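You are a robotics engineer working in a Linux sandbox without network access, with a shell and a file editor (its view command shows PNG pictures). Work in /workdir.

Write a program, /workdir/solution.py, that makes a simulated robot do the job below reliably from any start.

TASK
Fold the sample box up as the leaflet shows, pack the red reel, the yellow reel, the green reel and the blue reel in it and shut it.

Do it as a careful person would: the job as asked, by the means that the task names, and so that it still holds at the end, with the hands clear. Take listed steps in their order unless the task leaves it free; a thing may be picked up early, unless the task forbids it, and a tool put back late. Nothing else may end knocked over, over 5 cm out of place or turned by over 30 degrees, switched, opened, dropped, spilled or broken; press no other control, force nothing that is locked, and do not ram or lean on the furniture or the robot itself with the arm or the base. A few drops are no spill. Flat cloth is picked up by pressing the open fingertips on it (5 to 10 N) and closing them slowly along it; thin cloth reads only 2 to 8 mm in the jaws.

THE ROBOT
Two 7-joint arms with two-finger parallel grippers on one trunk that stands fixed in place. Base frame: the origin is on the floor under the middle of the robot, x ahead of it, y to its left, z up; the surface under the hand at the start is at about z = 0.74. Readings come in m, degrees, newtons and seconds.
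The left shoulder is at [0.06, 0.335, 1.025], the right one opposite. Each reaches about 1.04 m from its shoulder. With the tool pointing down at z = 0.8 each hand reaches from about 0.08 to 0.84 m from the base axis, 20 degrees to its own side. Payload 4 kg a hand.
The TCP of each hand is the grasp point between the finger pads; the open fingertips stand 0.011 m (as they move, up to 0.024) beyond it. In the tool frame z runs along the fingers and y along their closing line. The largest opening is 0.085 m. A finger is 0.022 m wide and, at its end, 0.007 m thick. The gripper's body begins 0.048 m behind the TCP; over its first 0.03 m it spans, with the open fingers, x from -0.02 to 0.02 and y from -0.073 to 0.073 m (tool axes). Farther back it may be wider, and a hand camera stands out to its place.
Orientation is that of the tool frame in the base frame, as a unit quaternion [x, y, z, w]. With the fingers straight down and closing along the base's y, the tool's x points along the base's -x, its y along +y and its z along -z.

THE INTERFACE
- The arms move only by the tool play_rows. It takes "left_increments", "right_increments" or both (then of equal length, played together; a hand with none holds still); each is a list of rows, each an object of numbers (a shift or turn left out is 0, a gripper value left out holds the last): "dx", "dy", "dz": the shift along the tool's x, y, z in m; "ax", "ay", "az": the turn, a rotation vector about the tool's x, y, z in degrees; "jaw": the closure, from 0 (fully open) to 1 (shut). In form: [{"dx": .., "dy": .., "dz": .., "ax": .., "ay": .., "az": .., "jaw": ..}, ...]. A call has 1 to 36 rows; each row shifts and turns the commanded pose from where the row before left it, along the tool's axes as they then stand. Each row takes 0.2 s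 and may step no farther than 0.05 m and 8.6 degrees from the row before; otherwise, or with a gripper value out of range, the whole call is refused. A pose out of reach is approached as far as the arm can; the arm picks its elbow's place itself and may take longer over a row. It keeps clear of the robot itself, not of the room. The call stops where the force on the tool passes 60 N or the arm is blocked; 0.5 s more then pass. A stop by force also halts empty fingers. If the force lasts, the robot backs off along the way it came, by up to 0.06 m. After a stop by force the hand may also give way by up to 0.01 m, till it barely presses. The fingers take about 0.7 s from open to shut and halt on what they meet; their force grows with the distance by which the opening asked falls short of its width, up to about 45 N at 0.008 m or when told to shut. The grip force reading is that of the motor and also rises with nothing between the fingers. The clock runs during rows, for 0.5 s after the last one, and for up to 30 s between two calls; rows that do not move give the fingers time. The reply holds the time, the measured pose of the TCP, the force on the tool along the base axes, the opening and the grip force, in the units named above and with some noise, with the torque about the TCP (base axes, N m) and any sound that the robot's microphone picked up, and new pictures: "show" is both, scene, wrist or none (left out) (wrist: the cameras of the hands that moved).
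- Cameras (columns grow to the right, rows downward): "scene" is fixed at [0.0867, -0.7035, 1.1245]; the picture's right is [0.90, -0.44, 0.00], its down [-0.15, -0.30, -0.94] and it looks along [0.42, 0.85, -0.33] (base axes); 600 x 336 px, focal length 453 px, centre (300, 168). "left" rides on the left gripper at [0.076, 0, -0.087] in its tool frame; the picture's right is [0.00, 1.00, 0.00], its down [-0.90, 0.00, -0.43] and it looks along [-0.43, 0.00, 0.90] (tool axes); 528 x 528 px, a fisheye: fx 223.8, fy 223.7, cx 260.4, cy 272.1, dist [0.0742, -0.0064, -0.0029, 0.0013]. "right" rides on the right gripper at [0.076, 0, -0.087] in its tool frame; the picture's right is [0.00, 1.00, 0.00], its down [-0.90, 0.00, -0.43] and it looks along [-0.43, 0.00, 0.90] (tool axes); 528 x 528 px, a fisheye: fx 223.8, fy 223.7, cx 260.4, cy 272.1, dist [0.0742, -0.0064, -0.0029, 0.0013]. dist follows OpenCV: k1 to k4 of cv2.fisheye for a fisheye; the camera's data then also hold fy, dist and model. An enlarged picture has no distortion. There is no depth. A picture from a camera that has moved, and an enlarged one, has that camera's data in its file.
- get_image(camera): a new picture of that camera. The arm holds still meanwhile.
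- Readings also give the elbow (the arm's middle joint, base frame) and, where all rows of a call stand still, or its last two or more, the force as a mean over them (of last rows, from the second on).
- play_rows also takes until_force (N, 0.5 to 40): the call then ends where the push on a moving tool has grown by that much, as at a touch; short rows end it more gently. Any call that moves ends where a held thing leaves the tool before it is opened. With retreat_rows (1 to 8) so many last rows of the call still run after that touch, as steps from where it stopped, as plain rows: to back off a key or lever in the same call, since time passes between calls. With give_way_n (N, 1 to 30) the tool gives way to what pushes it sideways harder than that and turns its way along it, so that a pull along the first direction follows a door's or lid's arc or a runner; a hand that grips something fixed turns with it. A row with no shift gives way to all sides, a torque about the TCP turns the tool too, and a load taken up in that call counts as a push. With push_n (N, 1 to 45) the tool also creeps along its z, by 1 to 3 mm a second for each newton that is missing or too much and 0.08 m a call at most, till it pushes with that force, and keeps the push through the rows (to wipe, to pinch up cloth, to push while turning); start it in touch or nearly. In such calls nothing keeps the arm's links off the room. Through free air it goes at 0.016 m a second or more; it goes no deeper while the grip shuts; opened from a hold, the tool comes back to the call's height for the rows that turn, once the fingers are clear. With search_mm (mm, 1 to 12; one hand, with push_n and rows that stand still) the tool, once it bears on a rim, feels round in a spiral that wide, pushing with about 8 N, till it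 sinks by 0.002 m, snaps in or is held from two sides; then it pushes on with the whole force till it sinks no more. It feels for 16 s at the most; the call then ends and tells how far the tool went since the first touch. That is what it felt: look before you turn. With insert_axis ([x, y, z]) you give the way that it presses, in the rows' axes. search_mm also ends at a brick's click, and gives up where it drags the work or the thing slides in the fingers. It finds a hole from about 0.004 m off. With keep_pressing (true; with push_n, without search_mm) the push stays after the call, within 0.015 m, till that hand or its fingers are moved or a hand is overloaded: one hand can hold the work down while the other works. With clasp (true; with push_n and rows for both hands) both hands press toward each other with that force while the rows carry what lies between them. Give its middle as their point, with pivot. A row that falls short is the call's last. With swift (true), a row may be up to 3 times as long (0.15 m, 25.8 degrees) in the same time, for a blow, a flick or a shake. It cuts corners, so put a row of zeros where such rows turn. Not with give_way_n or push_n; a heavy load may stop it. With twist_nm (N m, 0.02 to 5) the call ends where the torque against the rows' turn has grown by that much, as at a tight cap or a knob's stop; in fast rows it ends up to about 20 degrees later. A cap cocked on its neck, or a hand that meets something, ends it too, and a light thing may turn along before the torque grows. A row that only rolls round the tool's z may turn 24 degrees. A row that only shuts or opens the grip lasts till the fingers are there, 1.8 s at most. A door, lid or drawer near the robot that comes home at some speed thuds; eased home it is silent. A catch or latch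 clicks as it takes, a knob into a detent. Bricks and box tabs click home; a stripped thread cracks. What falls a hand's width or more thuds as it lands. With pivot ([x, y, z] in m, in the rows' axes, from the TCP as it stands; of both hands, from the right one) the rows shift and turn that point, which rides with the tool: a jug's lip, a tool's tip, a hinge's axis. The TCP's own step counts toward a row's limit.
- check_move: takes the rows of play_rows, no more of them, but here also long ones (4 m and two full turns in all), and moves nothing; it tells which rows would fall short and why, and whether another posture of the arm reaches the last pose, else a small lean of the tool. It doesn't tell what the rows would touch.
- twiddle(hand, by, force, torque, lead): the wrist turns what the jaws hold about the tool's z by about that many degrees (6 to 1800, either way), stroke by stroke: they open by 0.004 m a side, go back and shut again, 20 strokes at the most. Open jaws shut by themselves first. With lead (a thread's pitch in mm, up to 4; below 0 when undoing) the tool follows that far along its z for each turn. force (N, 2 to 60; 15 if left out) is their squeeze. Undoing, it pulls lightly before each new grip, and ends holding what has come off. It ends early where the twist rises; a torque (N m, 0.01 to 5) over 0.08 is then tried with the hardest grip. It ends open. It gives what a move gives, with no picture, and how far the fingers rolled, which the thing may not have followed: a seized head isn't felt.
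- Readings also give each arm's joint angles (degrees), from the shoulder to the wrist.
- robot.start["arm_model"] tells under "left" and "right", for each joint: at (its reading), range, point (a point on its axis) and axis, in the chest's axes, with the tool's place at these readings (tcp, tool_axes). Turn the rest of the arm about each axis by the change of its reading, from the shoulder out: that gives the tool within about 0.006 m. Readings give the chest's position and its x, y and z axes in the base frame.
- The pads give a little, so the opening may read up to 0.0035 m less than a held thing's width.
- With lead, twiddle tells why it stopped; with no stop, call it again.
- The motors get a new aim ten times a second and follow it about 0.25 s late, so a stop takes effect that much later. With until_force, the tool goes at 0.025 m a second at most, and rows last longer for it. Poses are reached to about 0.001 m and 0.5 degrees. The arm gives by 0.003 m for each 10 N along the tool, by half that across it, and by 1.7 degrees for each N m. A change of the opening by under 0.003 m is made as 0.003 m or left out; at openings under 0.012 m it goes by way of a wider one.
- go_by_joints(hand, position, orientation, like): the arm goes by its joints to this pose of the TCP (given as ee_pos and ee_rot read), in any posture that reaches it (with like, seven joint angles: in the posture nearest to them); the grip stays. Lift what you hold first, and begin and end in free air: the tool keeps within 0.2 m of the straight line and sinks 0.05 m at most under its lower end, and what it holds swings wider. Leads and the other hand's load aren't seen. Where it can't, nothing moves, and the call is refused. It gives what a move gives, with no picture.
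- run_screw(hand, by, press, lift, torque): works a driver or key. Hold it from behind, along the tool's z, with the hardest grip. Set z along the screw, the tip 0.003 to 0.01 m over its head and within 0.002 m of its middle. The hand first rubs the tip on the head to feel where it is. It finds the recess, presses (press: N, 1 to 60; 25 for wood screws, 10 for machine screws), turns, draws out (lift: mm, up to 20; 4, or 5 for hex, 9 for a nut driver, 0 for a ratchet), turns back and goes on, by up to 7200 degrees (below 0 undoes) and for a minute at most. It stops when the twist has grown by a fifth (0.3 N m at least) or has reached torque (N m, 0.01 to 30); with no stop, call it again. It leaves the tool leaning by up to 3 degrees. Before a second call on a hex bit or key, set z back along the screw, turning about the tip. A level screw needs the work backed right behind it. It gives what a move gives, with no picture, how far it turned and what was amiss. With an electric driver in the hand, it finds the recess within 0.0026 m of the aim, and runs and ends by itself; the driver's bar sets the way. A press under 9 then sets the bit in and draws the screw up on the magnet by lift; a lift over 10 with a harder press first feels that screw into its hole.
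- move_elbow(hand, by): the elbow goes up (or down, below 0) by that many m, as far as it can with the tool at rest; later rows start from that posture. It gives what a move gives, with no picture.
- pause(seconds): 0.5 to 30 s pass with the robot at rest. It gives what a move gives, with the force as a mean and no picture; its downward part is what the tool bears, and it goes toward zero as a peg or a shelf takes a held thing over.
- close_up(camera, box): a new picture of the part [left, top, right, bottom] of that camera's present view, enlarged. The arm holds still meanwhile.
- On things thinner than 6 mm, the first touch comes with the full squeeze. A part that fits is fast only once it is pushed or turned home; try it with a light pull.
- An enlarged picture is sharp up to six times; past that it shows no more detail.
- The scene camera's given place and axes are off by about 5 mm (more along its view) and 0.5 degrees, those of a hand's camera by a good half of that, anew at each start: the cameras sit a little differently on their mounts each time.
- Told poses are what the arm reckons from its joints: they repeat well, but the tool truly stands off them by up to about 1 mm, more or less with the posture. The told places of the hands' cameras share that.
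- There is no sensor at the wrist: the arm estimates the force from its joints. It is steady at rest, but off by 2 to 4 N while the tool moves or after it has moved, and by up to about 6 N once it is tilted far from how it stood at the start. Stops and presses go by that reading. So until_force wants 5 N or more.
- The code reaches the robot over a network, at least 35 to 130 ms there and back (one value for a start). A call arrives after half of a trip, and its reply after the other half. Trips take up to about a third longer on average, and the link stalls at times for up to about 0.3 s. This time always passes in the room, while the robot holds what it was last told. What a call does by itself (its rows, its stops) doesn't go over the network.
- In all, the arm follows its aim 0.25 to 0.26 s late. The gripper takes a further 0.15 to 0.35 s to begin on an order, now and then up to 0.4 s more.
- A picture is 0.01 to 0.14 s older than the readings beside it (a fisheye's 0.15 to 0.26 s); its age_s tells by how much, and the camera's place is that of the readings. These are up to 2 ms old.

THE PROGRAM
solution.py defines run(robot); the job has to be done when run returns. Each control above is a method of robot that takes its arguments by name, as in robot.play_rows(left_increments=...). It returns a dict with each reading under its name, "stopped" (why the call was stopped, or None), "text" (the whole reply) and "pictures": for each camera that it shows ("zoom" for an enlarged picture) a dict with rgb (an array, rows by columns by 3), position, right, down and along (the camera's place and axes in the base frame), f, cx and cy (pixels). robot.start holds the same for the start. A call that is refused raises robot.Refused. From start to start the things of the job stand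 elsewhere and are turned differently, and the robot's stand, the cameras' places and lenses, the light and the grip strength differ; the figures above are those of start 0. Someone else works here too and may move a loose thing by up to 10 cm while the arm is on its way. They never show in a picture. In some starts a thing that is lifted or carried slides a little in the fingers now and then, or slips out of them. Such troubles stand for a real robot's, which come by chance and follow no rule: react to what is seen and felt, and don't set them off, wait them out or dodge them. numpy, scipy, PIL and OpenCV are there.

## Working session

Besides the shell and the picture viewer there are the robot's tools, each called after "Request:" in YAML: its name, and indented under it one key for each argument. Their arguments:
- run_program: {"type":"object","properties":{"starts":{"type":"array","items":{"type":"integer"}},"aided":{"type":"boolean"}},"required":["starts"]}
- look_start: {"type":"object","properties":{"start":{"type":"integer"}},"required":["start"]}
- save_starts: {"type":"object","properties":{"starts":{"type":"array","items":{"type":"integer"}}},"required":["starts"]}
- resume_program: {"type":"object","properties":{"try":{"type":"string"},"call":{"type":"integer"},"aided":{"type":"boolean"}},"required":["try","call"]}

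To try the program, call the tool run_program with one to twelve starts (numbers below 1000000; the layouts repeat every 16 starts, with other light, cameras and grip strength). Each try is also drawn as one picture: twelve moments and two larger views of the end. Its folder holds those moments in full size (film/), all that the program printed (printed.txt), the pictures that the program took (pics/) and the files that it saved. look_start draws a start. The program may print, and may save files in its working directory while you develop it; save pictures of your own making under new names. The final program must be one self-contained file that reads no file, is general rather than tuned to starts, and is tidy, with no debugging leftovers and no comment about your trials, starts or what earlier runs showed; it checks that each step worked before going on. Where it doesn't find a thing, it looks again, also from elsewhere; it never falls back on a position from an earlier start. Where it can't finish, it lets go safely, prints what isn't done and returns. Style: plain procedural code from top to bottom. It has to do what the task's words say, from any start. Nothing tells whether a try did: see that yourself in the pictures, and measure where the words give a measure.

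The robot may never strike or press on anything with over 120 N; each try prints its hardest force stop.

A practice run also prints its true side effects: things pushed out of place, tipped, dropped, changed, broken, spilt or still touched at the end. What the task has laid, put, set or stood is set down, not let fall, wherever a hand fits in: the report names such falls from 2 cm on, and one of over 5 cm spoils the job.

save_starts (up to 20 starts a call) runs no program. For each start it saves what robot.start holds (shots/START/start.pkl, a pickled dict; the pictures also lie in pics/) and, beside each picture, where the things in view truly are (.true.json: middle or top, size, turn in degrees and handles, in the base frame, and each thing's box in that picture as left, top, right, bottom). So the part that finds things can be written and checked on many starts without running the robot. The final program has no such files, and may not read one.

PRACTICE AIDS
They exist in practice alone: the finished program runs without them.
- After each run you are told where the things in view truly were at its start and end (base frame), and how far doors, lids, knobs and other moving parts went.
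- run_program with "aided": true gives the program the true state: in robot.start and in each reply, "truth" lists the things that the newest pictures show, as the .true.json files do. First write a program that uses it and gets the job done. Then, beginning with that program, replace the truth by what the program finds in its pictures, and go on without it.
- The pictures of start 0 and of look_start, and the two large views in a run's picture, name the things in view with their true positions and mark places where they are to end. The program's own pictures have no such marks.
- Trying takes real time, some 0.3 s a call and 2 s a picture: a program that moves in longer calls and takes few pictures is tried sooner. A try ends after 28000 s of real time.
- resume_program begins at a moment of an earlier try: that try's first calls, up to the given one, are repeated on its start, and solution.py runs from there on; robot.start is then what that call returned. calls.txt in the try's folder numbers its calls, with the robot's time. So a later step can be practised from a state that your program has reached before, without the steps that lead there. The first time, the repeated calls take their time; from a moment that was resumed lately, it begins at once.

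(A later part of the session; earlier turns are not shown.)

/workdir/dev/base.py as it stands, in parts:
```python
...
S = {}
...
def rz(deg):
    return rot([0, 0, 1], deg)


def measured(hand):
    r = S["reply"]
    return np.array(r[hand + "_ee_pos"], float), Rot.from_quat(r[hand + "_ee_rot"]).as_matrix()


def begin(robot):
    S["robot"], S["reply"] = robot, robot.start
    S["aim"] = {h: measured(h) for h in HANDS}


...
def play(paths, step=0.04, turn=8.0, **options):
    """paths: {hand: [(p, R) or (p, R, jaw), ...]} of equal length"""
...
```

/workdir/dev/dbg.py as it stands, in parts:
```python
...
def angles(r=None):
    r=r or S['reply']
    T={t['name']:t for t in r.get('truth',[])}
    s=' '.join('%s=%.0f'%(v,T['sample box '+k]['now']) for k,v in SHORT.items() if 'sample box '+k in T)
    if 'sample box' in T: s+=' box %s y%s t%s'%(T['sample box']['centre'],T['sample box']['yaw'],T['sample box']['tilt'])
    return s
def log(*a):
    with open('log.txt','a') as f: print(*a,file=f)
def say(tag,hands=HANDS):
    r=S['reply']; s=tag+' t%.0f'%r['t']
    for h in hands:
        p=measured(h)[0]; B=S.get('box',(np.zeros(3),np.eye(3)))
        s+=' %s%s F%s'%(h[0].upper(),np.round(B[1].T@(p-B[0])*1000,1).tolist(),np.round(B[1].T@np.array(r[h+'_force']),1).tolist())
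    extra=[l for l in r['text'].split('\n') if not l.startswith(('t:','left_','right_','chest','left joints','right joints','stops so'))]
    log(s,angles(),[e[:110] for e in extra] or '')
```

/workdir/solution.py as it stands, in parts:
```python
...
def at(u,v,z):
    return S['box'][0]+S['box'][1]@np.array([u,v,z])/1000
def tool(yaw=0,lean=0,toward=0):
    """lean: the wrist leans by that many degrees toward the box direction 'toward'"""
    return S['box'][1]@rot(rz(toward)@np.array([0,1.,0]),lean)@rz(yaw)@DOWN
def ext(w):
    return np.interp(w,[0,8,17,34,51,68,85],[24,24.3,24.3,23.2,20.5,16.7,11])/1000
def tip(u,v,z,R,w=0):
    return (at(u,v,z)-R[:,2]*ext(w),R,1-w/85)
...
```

Request:
run_program:
  starts: [7]
  aided: true

```text
start 7: the program ran to its end; ended at 92 s after 55 calls; force stops 0; side effects: none; picture: runs/017_start7/film.png
truly, at the start (base frame, m): sample box middle [0.371, 0.014, 0.741], turned -8.0 degrees; red reel middle [0.618, 0.178, 0.751], turned 93.0 degrees; sample box inside top [0.372, 0.016, 0.743], turned -8.0 degrees; yellow reel middle [0.621, 0.096, 0.751], turned -72.0 degrees; green reel middle [0.604, -0.005, 0.751], turned 173.0 degrees; blue reel middle [0.554, -0.167, 0.751], turned -87.0 degrees; sample box right lid wing middle [0.502, 0.227, 0.741], turned to 0.0 degrees (shut 90.0, open 0.0); sample box right back ear middle [0.497, 0.113, 0.741], turned to 0.0 degrees (shut 90.0, open 0.0); sample box lid middle [0.402, 0.238, 0.741], turned to 0.0 degrees (shut 90.0, open 0.0); sample box back wall middle [0.387, 0.129, 0.741], turned to -0.0 degrees (shut 90.0, open 0.0); sample box lid flap middle [0.417, 0.343, 0.741], turned to 0.0 degrees (shut 90.0, open 0.0); sample box right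 side middle [0.481, -0.001, 0.741], turned to 0.0 degrees (shut 90.0, open 0.0); sample box left lid wing middle [0.303, 0.255, 0.741], turned to 0.0 degrees (shut 90.0, open 0.0); sample box left back ear middle [0.278, 0.143, 0.741], turned to 0.0 degrees (shut 90.0, open 0.0); sample box right front ear middle [0.465, -0.118, 0.741], turned to -0.0 degrees (shut 90.0, open 0.0); alcohol bottle middle [0.325, -0.345, 0.783], turned -90.0 degrees
truly, at the end (base frame, m): sample box middle [0.374, 0.012, 0.742], turned -8.0 degrees; red reel middle [0.618, 0.178, 0.751], turned 93.0 degrees; sample box inside top [0.374, 0.013, 0.743], turned -8.0 degrees; yellow reel middle [0.621, 0.096, 0.751], turned -72.0 degrees; green reel middle [0.604, -0.005, 0.751], turned 173.0 degrees; blue reel middle [0.554, -0.167, 0.751], turned -87.0 degrees; sample box left lid wing middle [0.306, 0.253, 0.742], turned to 0.7 degrees (shut 90.0, open 0.0); sample box lid middle [0.406, 0.236, 0.741], turned to 0.1 degrees (shut 90.0, open 0.0); sample box left back ear middle [0.281, 0.141, 0.744], turned to 0.2 degrees (shut 90.0, open 0.0); sample box lid flap middle [0.42, 0.341, 0.742], turned to 0.5 degrees (shut 90.0, open 0.0); sample box back wall middle [0.39, 0.126, 0.742], turned to -0.2 degrees (shut 90.0, open 0.0); sample box right lid wing middle [0.506, 0.225, 0.742], turned to 0.4 degrees (shut 90.0, open 0.0); sample box right back ear middle [0.499, 0.11, 0.745], turned to 0.1 degrees (shut 90.0, open 0.0); sample box left side middle [0.265, 0.027, 0.744], turned to 6.7 degrees (shut 90.0, open 0.0); sample box right side middle [0.484, -0.004, 0.745], turned to 8.0 degrees (shut 90.0, open 0.0); sample box left front ear middle [0.249, -0.089, 0.744], turned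 to 0.0 degrees (shut 90.0, open 0.0)
truly, parts that move: sample box right lid wing turns from 90 (shut) to 0 (open) degrees: 0 at the start, 0 to 0.4 on the way, 0.4 at the end; sample box right back ear turns from 90 (shut) to 0 (open) degrees: 0 at the start, 0 to 0.1 on the way, 0.1 at the end; sample box lid turns from 90 (shut) to 0 (open) degrees: 0 at the start, 0 to 0.2 on the way, 0.1 at the end; sample box back wall turns from 90 (shut) to 0 (open) degrees: -0 at the start, -0.2 to 0.2 on the way, -0.2 at the end; sample box lid flap turns from 90 (shut) to 0 (open) degrees: 0 at the start, 0 to 0.5 on the way, 0.5 at the end; sample box right side turns from 90 (shut) to 0 (open) degrees: 0 at the start, 0 to 8 on the way, 8 at the end; sample box left lid wing turns from 90 (shut) to 0 (open) degrees: 0 at the start, 0 to 0.7 on the way, 0.7 at the end; sample box left back ear turns from 90 (shut) to 0 (open) degrees: 0 at the start, 0 to 0.2 on the way, 0.2 at the end
```

```bash
cd /workdir; ./lg
```

```text
hold t12 L[-52.1, 0.5, 14.5] F[-1.0, 2.1, 49.8] box [0.371, 0.014, 0.741] y-8.0 t0 
crack I12 t16 R[122.9, 0.6, 44.9] F[-1.3, 0.0, 0.2] RS=8 box [0.371, 0.014, 0.741] y-8.0 t0 
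 rel t17 RS=8 box [0.371, 0.014, 0.741] y-8.0 t0 
hold t27 R[50.4, 0.4, 14.5] F[-4.3, -2.3, 44.5] RS=8 box [0.371, 0.014, 0.741] y-8.0 t0 
crack I17 t30 L[-134.2, 1.4, 45.2] F[-20.1, 1.4, 4.3] RS=8 LS=26 FW=1 box [0.377, 0.013, 0.741] y-8.0 t0 
 rel t31 RS=8 LS=7 FW=1 box [0.377, 0.013, 0.741] y-8.0 t0 
hold t43 R[50.9, 235.7, 14.2] F[-3.3, -4.7, 36.1] RS=8 LS=7 box [0.375, 0.013, 0.742] y-8.0 t0 
crack I12 t48 L[-115.3, 234.6, 84.6] F[-0.3, 0.1, 1.7] RS=8 LS=7 box [0.375, 0.013, 0.742] y-8.0 t0 
 rel t49 RS=8 LS=7 box [0.375, 0.013, 0.742] y-8.0 t0 
hold t62 L[-48.1, 235.3, 14.2] F[-3.4, 3.0, 50.0] RS=8 LS=7 LW=1 box [0.375, 0.012, 0.742] y-8.0 t0 
crack I17 t66 R[37.9, 233.5, 46.2] F[0.2, 0.8, 1.2] RS=8 LS=7 LW=1 box [0.375, 0.012, 0.742] y-8.0 t0 
 rel t67 RS=8 LS=7 LW=1 box [0.375, 0.012, 0.742] y-8.0 t0 
hold t85 R[-79.1, 195.1, 13.7] F[-1.3, -4.7, 38.4] RS=8 LS=7 LW=1 box [0.374, 0.012, 0.742] y-8.0 t0 
crack I17 t89 L[3.2, 343.0, 81.8] F[-0.2, 1.6, 1.3] RS=8 LS=7 LW=1 box [0.374, 0.012, 0.742] y-8.0 t0 
 rel t90 RS=8 LS=7 LW=1 box [0.374, 0.012, 0.742] y-8.0 t0 
[-27.9, 30.6, -26.9, 117.8, 22.5, 36.6, -95.6] [59.3, 58.9, -4.9, 66.7, -1.9, 56.2, -68.8]
```

```bash
cd /workdir && ls && cat dev/base.py dev/dbg.py dev/geo.py dev/fold.py dev/e2.py
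```

```text
dev
lg
mont.py
pics
runs
shots
solution.py
start0
t1.py
t2.py
t3.py
import numpy as np
import cv2
from scipy.spatial.transform import Rotation as Rot

HANDS = ("left", "right")
S = {}
DOWN = np.array([[-1.0, 0, 0], [0, 1, 0], [0, 0, -1]])


def rot(axis, deg):
    axis = np.asarray(axis, float)
    return Rot.from_rotvec(axis / np.linalg.norm(axis) * np.radians(deg)).as_matrix()


def rz(deg):
    return rot([0, 0, 1], deg)


def measured(hand):
    r = S["reply"]
    return np.array(r[hand + "_ee_pos"], float), Rot.from_quat(r[hand + "_ee_rot"]).as_matrix()


def begin(robot):
    S["robot"], S["reply"] = robot, robot.start
    S["aim"] = {h: measured(h) for h in HANDS}


def between(a, b, t):
    turn = Rot.from_matrix(a[1].T @ b[1]).as_rotvec()
    return a[0] + (b[0] - a[0]) * t, a[1] @ Rot.from_rotvec(turn * t).as_matrix()


def play(paths, step=0.04, turn=8.0, **options):
    """paths: {hand: [(p, R) or (p, R, jaw), ...]} of equal length"""
    rows = {h: [] for h in paths}
    poses = {h: [] for h in paths}
    last = {h: S["aim"][h] for h in paths}
    for k in range(len(next(iter(paths.values())))):
        n = 1
        for h in paths:
            goal = paths[h][k]
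            angle = np.degrees(Rot.from_matrix(last[h][1].T @ goal[1]).magnitude())
            n = max(n, int(np.ceil(np.linalg.norm(goal[0] - last[h][0]) / step - 1e-6)), int(np.ceil(angle / turn - 1e-6)))
        for h in paths:
            goal, first = paths[h][k], last[h]
            for i in range(1, n + 1):
                p, R = between(first, goal, i / n)
                d = last[h][1].T @ (p - last[h][0])
                a = np.degrees(Rot.from_matrix(last[h][1].T @ R).as_rotvec())
                row = dict(zip(("dx", "dy", "dz", "ax", "ay", "az"), map(float, np.r_[d, a])))
                if len(goal) > 2 and goal[2] is not None:
                    row["jaw"] = float(goal[2])
                rows[h].append(row)
                last[h] = (p, R)
                poses[h].append(last[h])
    count = len(next(iter(rows.values())))
    for i in range(0, count, 36):
        opts = dict(options)
        if i + 36 < count:
            opts.pop("show", None)
        r = S["reply"] = S["robot"].play_rows(**{h + "_increments": rows[h][i:i + 36] for h in paths}, **opts)
        for h in paths:
            first, (p, R) = S["aim"][h][0], poses[h][min(i + 36, count) - 1]
            if r["stopped"] and "until_force" in options:
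                line = (p - first) / np.linalg.norm(p - first)
                S["aim"][h] = (first + line * (line @ (measured(h)[0] - first)), R)
            else:
                S["aim"][h] = measured(h) if r["stopped"] else (p, R)
        if r["stopped"]:
            break
    return r


SHORT={'right side':'RS','left side':'LS','right front ear':'RFE','left front ear':'LFE','right back ear':'RBE','left back ear':'LBE','front wall':'FW','wall top':'WT','inner wall':'IW','back wall':'BW','lid':'LID','lid flap':'LF','right lid wing':'RW','left lid wing':'LW'}
def angles(r=None):
    r=r or S['reply']
    T={t['name']:t for t in r.get('truth',[])}
    s=' '.join('%s=%.0f'%(v,T['sample box '+k]['now']) for k,v in SHORT.items() if 'sample box '+k in T)
    if 'sample box' in T: s+=' box %s y%s t%s'%(T['sample box']['centre'],T['sample box']['yaw'],T['sample box']['tilt'])
    return s
def log(*a):
    with open('log.txt','a') as f: print(*a,file=f)
def say(tag,hands=HANDS):
    r=S['reply']; s=tag+' t%.0f'%r['t']
    for h in hands:
        p=measured(h)[0]; B=S.get('box',(np.zeros(3),np.eye(3)))
        s+=' %s%s F%s'%(h[0].upper(),np.round(B[1].T@(p-B[0])*1000,1).tolist(),np.round(B[1].T@np.array(r[h+'_force']),1).tolist())
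    extra=[l for l in r['text'].split('\n') if not l.startswith(('t:','left_','right_','chest','left joints','right joints','stops so'))]
    log(s,angles(),[e[:110] for e in extra] or '')

def at(u,v,z):
    return S['box'][0]+S['box'][1]@np.array([u,v,z])/1000
def tool(yaw=0,lean=0,toward=0):
    """lean: the wrist leans by that many degrees toward the box direction 'toward'"""
    return S['box'][1]@rot(rz(toward)@np.array([0,1.,0]),lean)@rz(yaw)@DOWN
def ext(w):
    return np.interp(w,[0,8,17,34,51,68,85],[24,24.3,24.3,23.2,20.5,16.7,11])/1000
def tip(u,v,z,R,w=0):
    return (at(u,v,z)-R[:,2]*ext(w),R,1-w/85)
def loc(hand):
    return S['box'][1].T@(measured(hand)[0]-S['box'][0])*1000
def force(hand):
    return np.array(S['reply'][hand+'_force'])
def now(n):
    return {t['name']:t for t in S['reply']['truth']}['sample box '+n]['now']
def shift(hand,d,**k):
    p,R=S['aim'][hand]
    return play({hand:[(p+d,R)]},**k)
def hold(hand,u,v,R,n=40,w=85,z=70):
    play({hand:[tip(u,v,z,R,w),tip(u,v,12,R,w)]})
    f0=force(hand)
    play({hand:[tip(u,v,-10,R,w)]},until_force=8,step=0.004)
    S['touch',hand]=S['aim'][hand]
    for k in (0.5,0.9,1):
        f=force(hand)-f0
        shift(hand,np.array([f[0]/1800,f[1]/1800,-(n*k-f[2])/2400]),step=0.005)
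def up(hand,z=90):
    p,R=S.pop(('touch',hand),S['aim'][hand])
    play({hand:[(p+[0,0,0.003],R),(np.array([p[0],p[1],0.74+z/1000+0.024]),R)]})
def box_truth():
    T={t['name']:t for t in S['reply']['truth']}
    if 'sample box' not in T: return
    c=np.array(T['sample box']['centre']); c[2]=0.74
    S['box']=(c,rz(T['sample box']['yaw']))

def unit(deg):
    return np.array([np.cos(np.radians(deg)),np.sin(np.radians(deg))])
def flap_tip(hinge,out,s,z,R):
    """closed tip whose leading face stands s beyond the hinge point, in direction out"""
    p=np.array(hinge)+unit(out)*(s+11)
    return tip(p[0],p[1],z,R)
def crack(hand,hinge,out,L,R,I=12,arc=(15,35)):
    play({hand:[flap_tip(hinge,out,L+6,70,R),flap_tip(hinge,out,L+6,8,R),flap_tip(hinge,out,L+6,3,R),flap_tip(hinge,out,L+6,-0.7,R)]})
    path=[flap_tip(hinge,out,L-I*k/3,-0.7-k*0.3,R) for k in (0,1,2,3,3)]
    for a in arc:
        c,s=unit(a)
        path.append(flap_tip(hinge,out,(L-I)*c,(L-I*0.6)*s,R))
    play({hand:path}); say('crack I%d'%I,[hand])
    play({hand:[flap_tip(hinge,out,L+6,L*s,R)]}); say(' rel',[])
def fold(hand,hinge,out,L,R,peak,r=33):
    path=[flap_tip(hinge,out,L-1,0.3,R),flap_tip(hinge,out,L-5,0.3,R)]
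    for a in list(range(15,91,10)):
        c,s=unit(a)
        path.append(flap_tip(hinge,out,L*c+1.5*s-np.interp(a,[15,50,80],[8,6,3]),min(1.5+L*s-1.5*c-np.interp(a,[15,50,80],[7,8,14]),r+1.5),R))
    for a in np.linspace(95,peak,6):
        c,s=unit(a)
        path.append(flap_tip(hinge,out,r*c+(1.5-3.5)*s,1.5+r*s-(1.5-1.5)*c,R))
    play({hand:path+path[-1:]}); say('fold%d'%peak,[hand])
    play({hand:[flap_tip(hinge,out,-5,L,R),flap_tip(hinge,out,20,L+25,R)]}); say(' rel',[])
def ear(hand,su,sv,R,peak,side=75):
    c,s=unit(side); h=30
    hu=86.5+h*c/s
    def pt(a,z=h,r=38):
        c,s=unit(a)
        along=np.array([-s,c]); normal=np.array([c,s])
        p=np.array([hu,88.3])+along*r+normal*1.5+np.sign(normal)*[11,7]*np.minimum(1,np.abs(normal)*4)
        return tip(su*p[0],sv*p[1],z,R)
    play({hand:[pt(-20,80),pt(-20)]+[pt(a) for a in np.linspace(0,peak,14)]+[pt(peak)]}); say('ear%d'%peak,[hand])
    play({hand:[pt(peak-20),pt(peak-20,80)]}); say(' rel',[])

def run(robot):
    begin(robot)
    S['box']=(np.array([0.371,0.014,0.74]),rz(-7.9))
    RL=tool(0); RR=tool(-180)
    play({'left':[tip(-50,150,200,tool(0),85)]*2,'right':[tip(150,-150,200,tool(-90)),tip(150,-50,150,RR)]})
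    hold('left',-50,0,tool(0,10,180),45); say('hold',['left'])
    crack('right',(86.5,0),0,48.5,RR,12)
    up('left'); up('right')
    play({'left':[tip(-150,0,90,RL)]})
    hold('right',50,0,tool(-180,10,0),45); say('hold',['right'])
    crack('left',(-86.5,0),180,48.5,RL,17)
    up('left'); up('right')
    play({'left':[tip(-150,235,90,RL)]})
    hold('right',50,235,tool(-180,10,0),45); say('hold',['right'])
    crack('left',(-82,235),180,42,RL,12,(10,22,35))
    up('left'); up('right')
    play({'right':[tip(150,235,90,RR)]})
    hold('left',-50,235,tool(0,10,180),45); say('hold',['left'])
    crack('right',(82,235),0,42,RR,17,(10,22,35))
    up('left'); up('right')
    play({'left':[tip(0,350,150,tool(90)),tip(0,350,150,tool(180)),tip(0,370,150,tool(270))]})
    hold('right',0,195,tool(-180),45); say('hold',['right'])
    crack('left',(0,312.6),90,42,tool(270),17,(35,))
    log(S['reply']['left_joint angles'],S['reply']['right_joint angles'])
    up('left'); up('right')
```

View /workdir/start0/pics/000_scene.png

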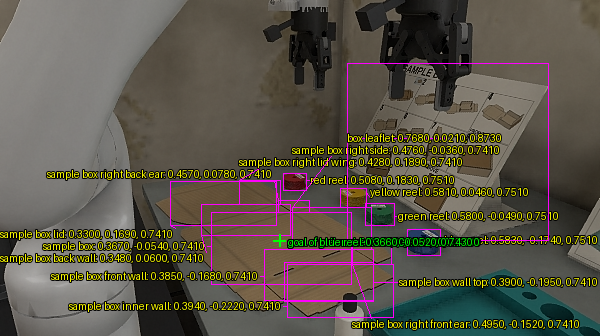

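```bash
cd /workdir && ls runs && ./lg; ls runs/$(ls runs | tail -1); cat runs/$(ls runs | tail -1)/calls.txt | cut -c1-220 | tail -60
```

```text
002_start7
003_start7
004_start7
005_start7
006_start7
007_start7
008_start7
009_start7
010_start7
011_start7
012_start7
013_start7
014_start7
015_start7
016_start7
017_start7
hold t12 L[-52.1, 0.5, 14.5] F[-1.0, 2.1, 49.8] box [0.371, 0.014, 0.741] y-8.0 t0 
crack I12 t16 R[122.9, 0.6, 44.9] F[-1.3, 0.0, 0.2] RS=8 box [0.371, 0.014, 0.741] y-8.0 t0 
 rel t17 RS=8 box [0.371, 0.014, 0.741] y-8.0 t0 
hold t27 R[50.4, 0.4, 14.5] F[-4.3, -2.3, 44.5] RS=8 box [0.371, 0.014, 0.741] y-8.0 t0 
crack I17 t30 L[-134.2, 1.4, 45.2] F[-20.1, 1.4, 4.3] RS=8 LS=26 FW=1 box [0.377, 0.013, 0.741] y-8.0 t0 
 rel t31 RS=8 LS=7 FW=1 box [0.377, 0.013, 0.741] y-8.0 t0 
hold t43 R[50.9, 235.7, 14.2] F[-3.3, -4.7, 36.1] RS=8 LS=7 box [0.375, 0.013, 0.742] y-8.0 t0 
crack I12 t48 L[-115.3, 234.6, 84.6] F[-0.3, 0.1, 1.7] RS=8 LS=7 box [0.375, 0.013, 0.742] y-8.0 t0 
 rel t49 RS=8 LS=7 box [0.375, 0.013, 0.742] y-8.0 t0 
hold t62 L[-48.1, 235.3, 14.2] F[-3.4, 3.0, 50.0] RS=8 LS=7 LW=1 box [0.375, 0.012, 0.742] y-8.0 t0 
crack I17 t66 R[37.9, 233.5, 46.2] F[0.2, 0.8, 1.2] RS=8 LS=7 LW=1 box [0.375, 0.012, 0.742] y-8.0 t0 
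 rel t67 RS=8 LS=7 LW=1 box [0.375, 0.012, 0.742] y-8.0 t0 
hold t85 R[-79.1, 195.1, 13.7] F[-1.3, -4.7, 38.4] RS=8 LS=7 LW=1 box [0.374, 0.012, 0.742] y-8.0 t0 
crack I17 t89 L[3.2, 343.0, 81.8] F[-0.2, 1.6, 1.3] RS=8 LS=7 LW=1 box [0.374, 0.012, 0.742] y-8.0 t0 
 rel t90 RS=8 LS=7 LW=1 box [0.374, 0.012, 0.742] y-8.0 t0 
[-27.9, 30.6, -26.9, 117.8, 22.5, 36.6, -95.6] [59.3, 58.9, -4.9, 66.7, -1.9, 56.2, -68.8]
calls.txt
film
film.png
log.txt
pics
printed.txt
solution.py
1 5.6 s play_rows
2 7.6 s play_rows
3 9.1 s play_rows
4 10.0 s play_rows
5 11.0 s play_rows
6 11.8 s play_rows
7 13.8 s play_rows
8 15.8 s play_rows
9 16.6 s play_rows
10 17.9 s play_rows
11 19.1 s play_rows
12 20.3 s play_rows
13 21.9 s play_rows
14 23.4 s play_rows
15 24.4 s play_rows
16 25.6 s play_rows
17 26.6 s play_rows
18 28.2 s play_rows
19 30.1 s play_rows
20 30.9 s play_rows
21 32.3 s play_rows
22 33.6 s play_rows
23 35.4 s play_rows
24 37.9 s play_rows
25 39.6 s play_rows
26 40.5 s play_rows
27 41.7 s play_rows
28 42.7 s play_rows
29 45.4 s play_rows
30 47.5 s play_rows
31 48.6 s play_rows
32 50.5 s play_rows
33 51.9 s play_rows
34 53.6 s play_rows
35 55.9 s play_rows
36 57.7 s play_rows
37 58.7 s play_rows
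38 60.1 s play_rows
39 61.5 s play_rows
40 63.2 s play_rows
41 65.5 s play_rows
42 67.1 s play_rows
43 68.8 s play_rows
44 70.0 s play_rows
45 77.8 s play_rows
46 79.8 s play_rows
47 81.8 s play_rows
48 82.8 s play_rows
49 84.0 s play_rows
50 84.9 s play_rows
51 86.9 s play_rows
52 88.7 s play_rows
53 89.5 s play_rows
54 90.8 s play_rows
55 92.2 s play_rows
```

```bash
cd /workdir && cat shots/7/pics/*left*.true.json | head -c 6000; ls shots/7 shots/7/pics
```

```text
{"time_s": 0.0, "things": [{"name": "sample box", "centre": [0.371, 0.014, 0.741], "size": [0.173, 0.183, 0.003], "yaw": -8.0, "tilt": 0, "foot_top_z": [0.74, 0.743], "box": [55, 63, 200, 217]}, {"name": "red reel", "centre": [0.618, 0.178, 0.751], "size": [0.054, 0.054, 0.022], "yaw": 93.0, "tilt": 0, "foot_top_z": [0.74, 0.762], "box": [227, 277, 260, 313]}, {"name": "sample box inside", "top": [0.372, 0.016, 0.743], "size": [0.146, 0.146], "yaw": -8.0}, {"name": "yellow reel", "centre": [0.621, 0.096, 0.751], "size": [0.054, 0.054, 0.022], "yaw": -72.0, "tilt": 0, "foot_top_z": [0.74, 0.762], "box": [177, 279, 213, 314]}, {"name": "green reel", "centre": [0.604, -0.005, 0.751], "size": [0.054, 0.054, 0.022], "yaw": 173.0, "tilt": 0, "foot_top_z": [0.74, 0.762], "box": [122, 270, 156, 304]}, {"name": "blue reel", "centre": [0.554, -0.167, 0.751], "size": [0.054, 0.054, 0.022], "yaw": -87.0, "tilt": 0, "foot_top_z": [0.74, 0.762], "box": [49, 244, 78, 277]}, {"name": "sample box right lid wing", "centre": [0.502, 0.227, 0.741], "handles": [[0.517, 0.236, 0.741]], "moves": "turns", "axis": [-0.14, -0.99, 0.0], "pivot": [0.484, 0.227, 0.741], "now": 0.0, "shut_open": [90.0, 0.0], "box": [220, 204, 330, 244]}, {"name": "sample box right back ear", "centre": [0.497, 0.113, 0.741], "handles": [[0.495, 0.134,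 0.741]], "moves": "turns", "axis": [0.99, -0.14, 0.0], "pivot": [0.494, 0.086, 0.741], "now": 0.0, "shut_open": [90.0, 0.0], "box": [180, 203, 218, 236]}, {"name": "sample box lid", "centre": [0.402, 0.238, 0.741], "moves": "turns", "axis": [0.99, -0.14, 0.0], "pivot": [0.39, 0.152, 0.741], "now": 0.0, "shut_open": [90.0, 0.0], "box": [215, 86, 370, 223]}, {"name": "sample box back wall", "centre": [0.387, 0.129, 0.741], "moves": "turns", "axis": [0.99, -0.14, 0.0], "pivot": [0.384, 0.105, 0.741], "now": -0.0, "shut_open": [90.0, 0.0], "box": [180, 78, 232, 208]}, {"name": "sample box lid flap", "centre": [0.417, 0.343, 0.741], "handles": [[0.418, 0.355, 0.741]], "moves": "turns", "axis": [0.99, -0.14, 0.0], "pivot": [0.414, 0.323, 0.741], "now": 0.0, "shut_open": [90.0, 0.0], "box": [325, 109, 392, 221]}, {"name": "sample box right side", "centre": [0.481, -0.001, 0.741], "moves": "turns", "axis": [-0.14, -0.99, 0.0], "pivot": [0.457, 0.002, 0.741], "now": 0.0, "shut_open": [90.0, 0.0], "box": [80, 185, 184, 239]}, {"name": "sample box left lid wing", "centre": [0.303, 0.255, 0.741], "handles": [[0.291, 0.268, 0.741]], "moves": "turns", "axis": [0.14, 0.99, 0.0], "pivot": [0.321, 0.249, 0.741], "now": 0.0, "shut_open": [90.0, 0.0], "box": [234, 63, 352, 108]}, {"name": "sample box left back ear", "centre": [0.278, 0.143, 0.741], "handles": [[0.29, 0.162, 0.741]], "moves": "turns", "axis": [0.99, -0.14, 0.0], "pivot": [0.273, 0.116, 0.741], "now": 0.0, "shut_open": [90.0, 0.0], "box": [191, 47, 238, 84]}, {"name": "sample box right front ear", "centre": [0.465, -0.118, 0.741], "handles": [[0.457, -0.14, 0.741]], "moves": "turns", "axis": [-0.99, 0.14, 0.0], "pivot": [0.469, -0.089, 0.741], "now": -0.0, "shut_open": [90.0, 0.0], "box": [56, 194, 90, 228]}, {"name": "alcohol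 bottle", "centre": [0.325, -0.345, 0.783], "size": [0.032, 0.032, 0.086], "yaw": -90.0, "tilt": 0, "foot_top_z": [0.74, 0.826]}]}shots/7:
pics
start.pkl

shots/7/pics:
000_left.json
000_left.png
000_left.true.json
000_right.json
000_right.png
000_right.true.json
000_scene.json
000_scene.png
000_scene.true.json
```

View /workdir/runs/017_start7/film.png

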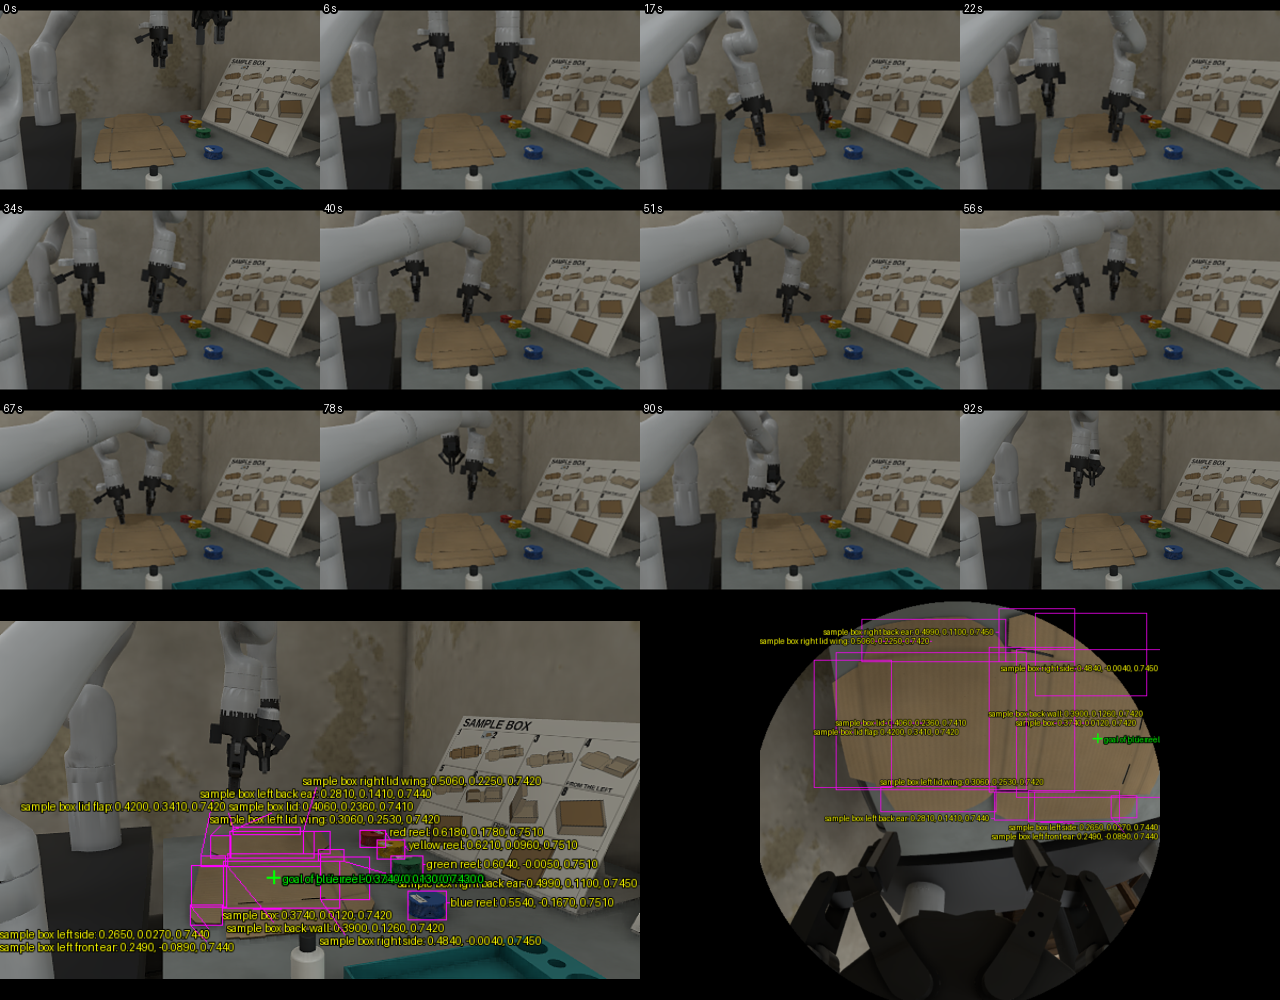

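```bash
cd /workdir && python - <<'E'
import re
s=open('dev/base.py').read()
s=s.replace('''        for h in paths:
            first, (p, R)''','''        note(r)
        for h in paths:
            first, (p, R)''')
open('dev/base.py','w').write(s)
s=open('dev/dbg.py').read()
s=s.replace('''    extra=[l for l in r['text'].split('\\n') if not l.startswith(('t:','left_','right_','chest','left joints','right joints','stops so'))]
    log(s,angles(),[e[:110] for e in extra] or '')''','''    log(s,angles())
def note(r):
    extra=[l for l in r['text'].split('\\n') if not l.startswith(('t:','left_','right_','chest','left joints','right joints','stops so')) and 'as at a touch' not in l]
    if extra: log('   #t%.0f'%r['t'],[e[:230] for e in extra])''')
open('dev/dbg.py','w').write(s)
E
cat > dev/span.py <<'E'

def unit(deg):
    return np.array([np.cos(np.radians(deg)),np.sin(np.radians(deg))])
def span(hinge,out,yaw,H,P,n=0):
    H,P=np.array(H,float),np.array(P,float)
    d=P-H; w=np.hypot(*d); lean=np.degrees(np.arctan2(d[1],d[0]))
    c,s=unit(lean)
    arm=w/2*c-ext(w)*1000*s
    R=tool(yaw,lean+1.7*n*arm/1000,out+180)
    mid=(H+P)/2; q=np.array(hinge)+unit(out)*mid[0]
    p=at(q[0],q[1],mid[1]-n/2.4)-tool(yaw,lean,out+180)[:,2]*ext(w)
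    return (p,R,1-min(w,85)/85)
def fingers(hand,hinge,out):
    p,R=measured(hand); w=S['reply'][hand+'_gripper_width']*1000
    res=[]
    for k in (-1,1):
        q=S['box'][1].T@(p+R[:,2]*ext(w)+R[:,1]*k*w/2000-S['box'][0])*1000
        res.append((round(float((q[:2]-hinge)@unit(out)),1),round(float(q[2]),1)))
    return '   H%s P%s w%.1f g%.0f'%(*sorted(res),w,S['reply'][hand+'_finger_force'])
E
cat > dev/e3.py <<'E'

def run(robot):
    begin(robot)
    S['box']=(np.array([0.371,0.014,0.74]),rz(-7.9))
    hand='left'; yaw=90
    play({'right':[tip(100,-300,250,tool(-90))],'left':[tip(50,200,150,tool(90),85)]})
    for hinge,out,L,n in (((82,235),0,42,35),((-82,235),180,42,25)):
        def go(tag,*pts,**k):
            play({hand:[span(hinge,out,yaw,*p) for p in pts]},**k); say(tag,[hand]); log(fingers(hand,hinge,out))
        h=-25
        go('down',((h,63),(L+6,60)),((h,8),(L+6,5)),((h,3),(L+6,0)),((h,3),(L+6,0),n/2),((h,3),(L+6,0),n))
        go('close',((h,3),(L+1,0),n),((h,3),(L-4,0),n),((h,3),(L-4,0),n))
        for a in (10,25,40,50):
            c,s=unit(a)
            go('a%d'%a,((h,3.5),((L-5-a/10)*c,(L-5-a/10)*s),n))
        go('open',((h,3.5),(L+4,L*s),n),((h,3.5),(L+4,L*s),n),((h,3),(L+8,1),n))
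        go('close2',((h,3),(L-3,1),n),((h,3),(L-7,1),n))
        for P in ((28,10),(18,18),(8,22),(0,24)):
            go('P%s'%(P,),((h,3.5),P,n))
        go('rel',((h,3.5),(30,24),n),((h,3.5),(L+4,24),n),((h,8),(L+4,24)),((h,70),(L+4,70)))
    play({'left':[tip(-150,235,90,tool(0))]})
    play({'right':[tip(100,0,150,tool(-180)),tip(50,235,90,tool(-180)),tip(150,235,90,tool(-180))]}); say('cross')
E
cat > mk <<'E'
#!/bin/sh
cd /workdir; cat $(for n in "$@"; do echo dev/$n.py; done) > solution.py; python -c "import ast;ast.parse(open('solution.py').read())"
E
chmod +x mk; ./mk base dbg geo span e3
```

```text
(no output)
```

Request:
run_program:
  starts: [7]
  aided: true

```text
start 7: the program ran to its end; ended at 51 s after 29 calls; force stops 0; side effects: none; picture: runs/018_start7/film.png
truly, at the start (base frame, m): sample box middle [0.371, 0.014, 0.741], turned -8.0 degrees; red reel middle [0.618, 0.178, 0.751], turned 93.0 degrees; sample box inside top [0.372, 0.016, 0.743], turned -8.0 degrees; yellow reel middle [0.621, 0.096, 0.751], turned -72.0 degrees; green reel middle [0.604, -0.005, 0.751], turned 173.0 degrees; blue reel middle [0.554, -0.167, 0.751], turned -87.0 degrees; sample box right lid wing middle [0.502, 0.227, 0.741], turned to 0.0 degrees (shut 90.0, open 0.0); sample box right back ear middle [0.497, 0.113, 0.741], turned to 0.0 degrees (shut 90.0, open 0.0); sample box lid middle [0.402, 0.238, 0.741], turned to 0.0 degrees (shut 90.0, open 0.0); sample box back wall middle [0.387, 0.129, 0.741], turned to -0.0 degrees (shut 90.0, open 0.0); sample box lid flap middle [0.417, 0.343, 0.741], turned to 0.0 degrees (shut 90.0, open 0.0); sample box right side middle [0.481, -0.001, 0.741], turned to 0.0 degrees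 (shut 90.0, open 0.0); sample box left lid wing middle [0.303, 0.255, 0.741], turned to 0.0 degrees (shut 90.0, open 0.0); sample box left back ear middle [0.278, 0.143, 0.741], turned to 0.0 degrees (shut 90.0, open 0.0); sample box right front ear middle [0.465, -0.118, 0.741], turned to -0.0 degrees (shut 90.0, open 0.0); alcohol bottle middle [0.325, -0.345, 0.783], turned -90.0 degrees
truly, at the end (base frame, m): sample box middle [0.342, 0.016, 0.742], turned -7.0 degrees; red reel middle [0.618, 0.178, 0.751], turned 93.0 degrees; sample box inside top [0.342, 0.018, 0.743], turned -7.0 degrees; yellow reel middle [0.621, 0.096, 0.751], turned -72.0 degrees; green reel middle [0.604, -0.005, 0.751], turned 173.0 degrees; blue reel middle [0.554, -0.167, 0.751], turned -87.0 degrees; sample box right lid wing middle [0.471, 0.231, 0.743], turned to 3.4 degrees (shut 90.0, open 0.0); sample box left lid wing middle [0.271, 0.257, 0.742], turned to 0.1 degrees (shut 90.0, open 0.0); sample box right back ear middle [0.466, 0.117, 0.742], turned to 0.0 degrees (shut 90.0, open 0.0); sample box lid middle [0.37, 0.241, 0.741], turned to 0.0 degrees (shut 90.0, open 0.0); sample box left back ear middle [0.247, 0.144, 0.742], turned to 0.0 degrees (shut 90.0, open 0.0); sample box lid flap middle [0.384, 0.346, 0.742], turned to 0.3 degrees (shut 90.0, open 0.0); sample box back wall middle [0.356, 0.131, 0.742], turned to -0.0 degrees (shut 90.0, open 0.0); sample box right side middle [0.452, 0.002, 0.742], turned to 0.2 degrees (shut 90.0, open 0.0); sample box left side middle [0.232, 0.03, 0.742], turned to 0.0 degrees (shut 90.0, open 0.0); sample box right front ear middle [0.437, -0.114, 0.742], turned to 0.0 degrees (shut 90.0, open 0.0)
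truly, parts that move: sample box right lid wing turns from 90 (shut) to 0 (open) degrees: 0 at the start, 0 to 8.9 on the way, 3.4 at the end; sample box right back ear turns from 90 (shut) to 0 (open) degrees: 0 at the start, 0 to 0 on the way, 0 at the end; sample box lid turns from 90 (shut) to 0 (open) degrees: 0 at the start, 0 to 0.1 on the way, 0 at the end; sample box back wall turns from 90 (shut) to 0 (open) degrees: -0 at the start, -0.1 to -0 on the way, -0 at the end; sample box lid flap turns from 90 (shut) to 0 (open) degrees: 0 at the start, 0 to 0.3 on the way, 0.3 at the end; sample box right side turns from 90 (shut) to 0 (open) degrees: 0 at the start, 0 to 0.2 on the way, 0.2 at the end; sample box left lid wing turns from 90 (shut) to 0 (open) degrees: 0 at the start, 0 to 0.2 on the way, 0.1 at the end; sample box left back ear turns from 90 (shut) to 0 (open) degrees: 0 at the start, 0 to 0 on the way, 0 at the end
```

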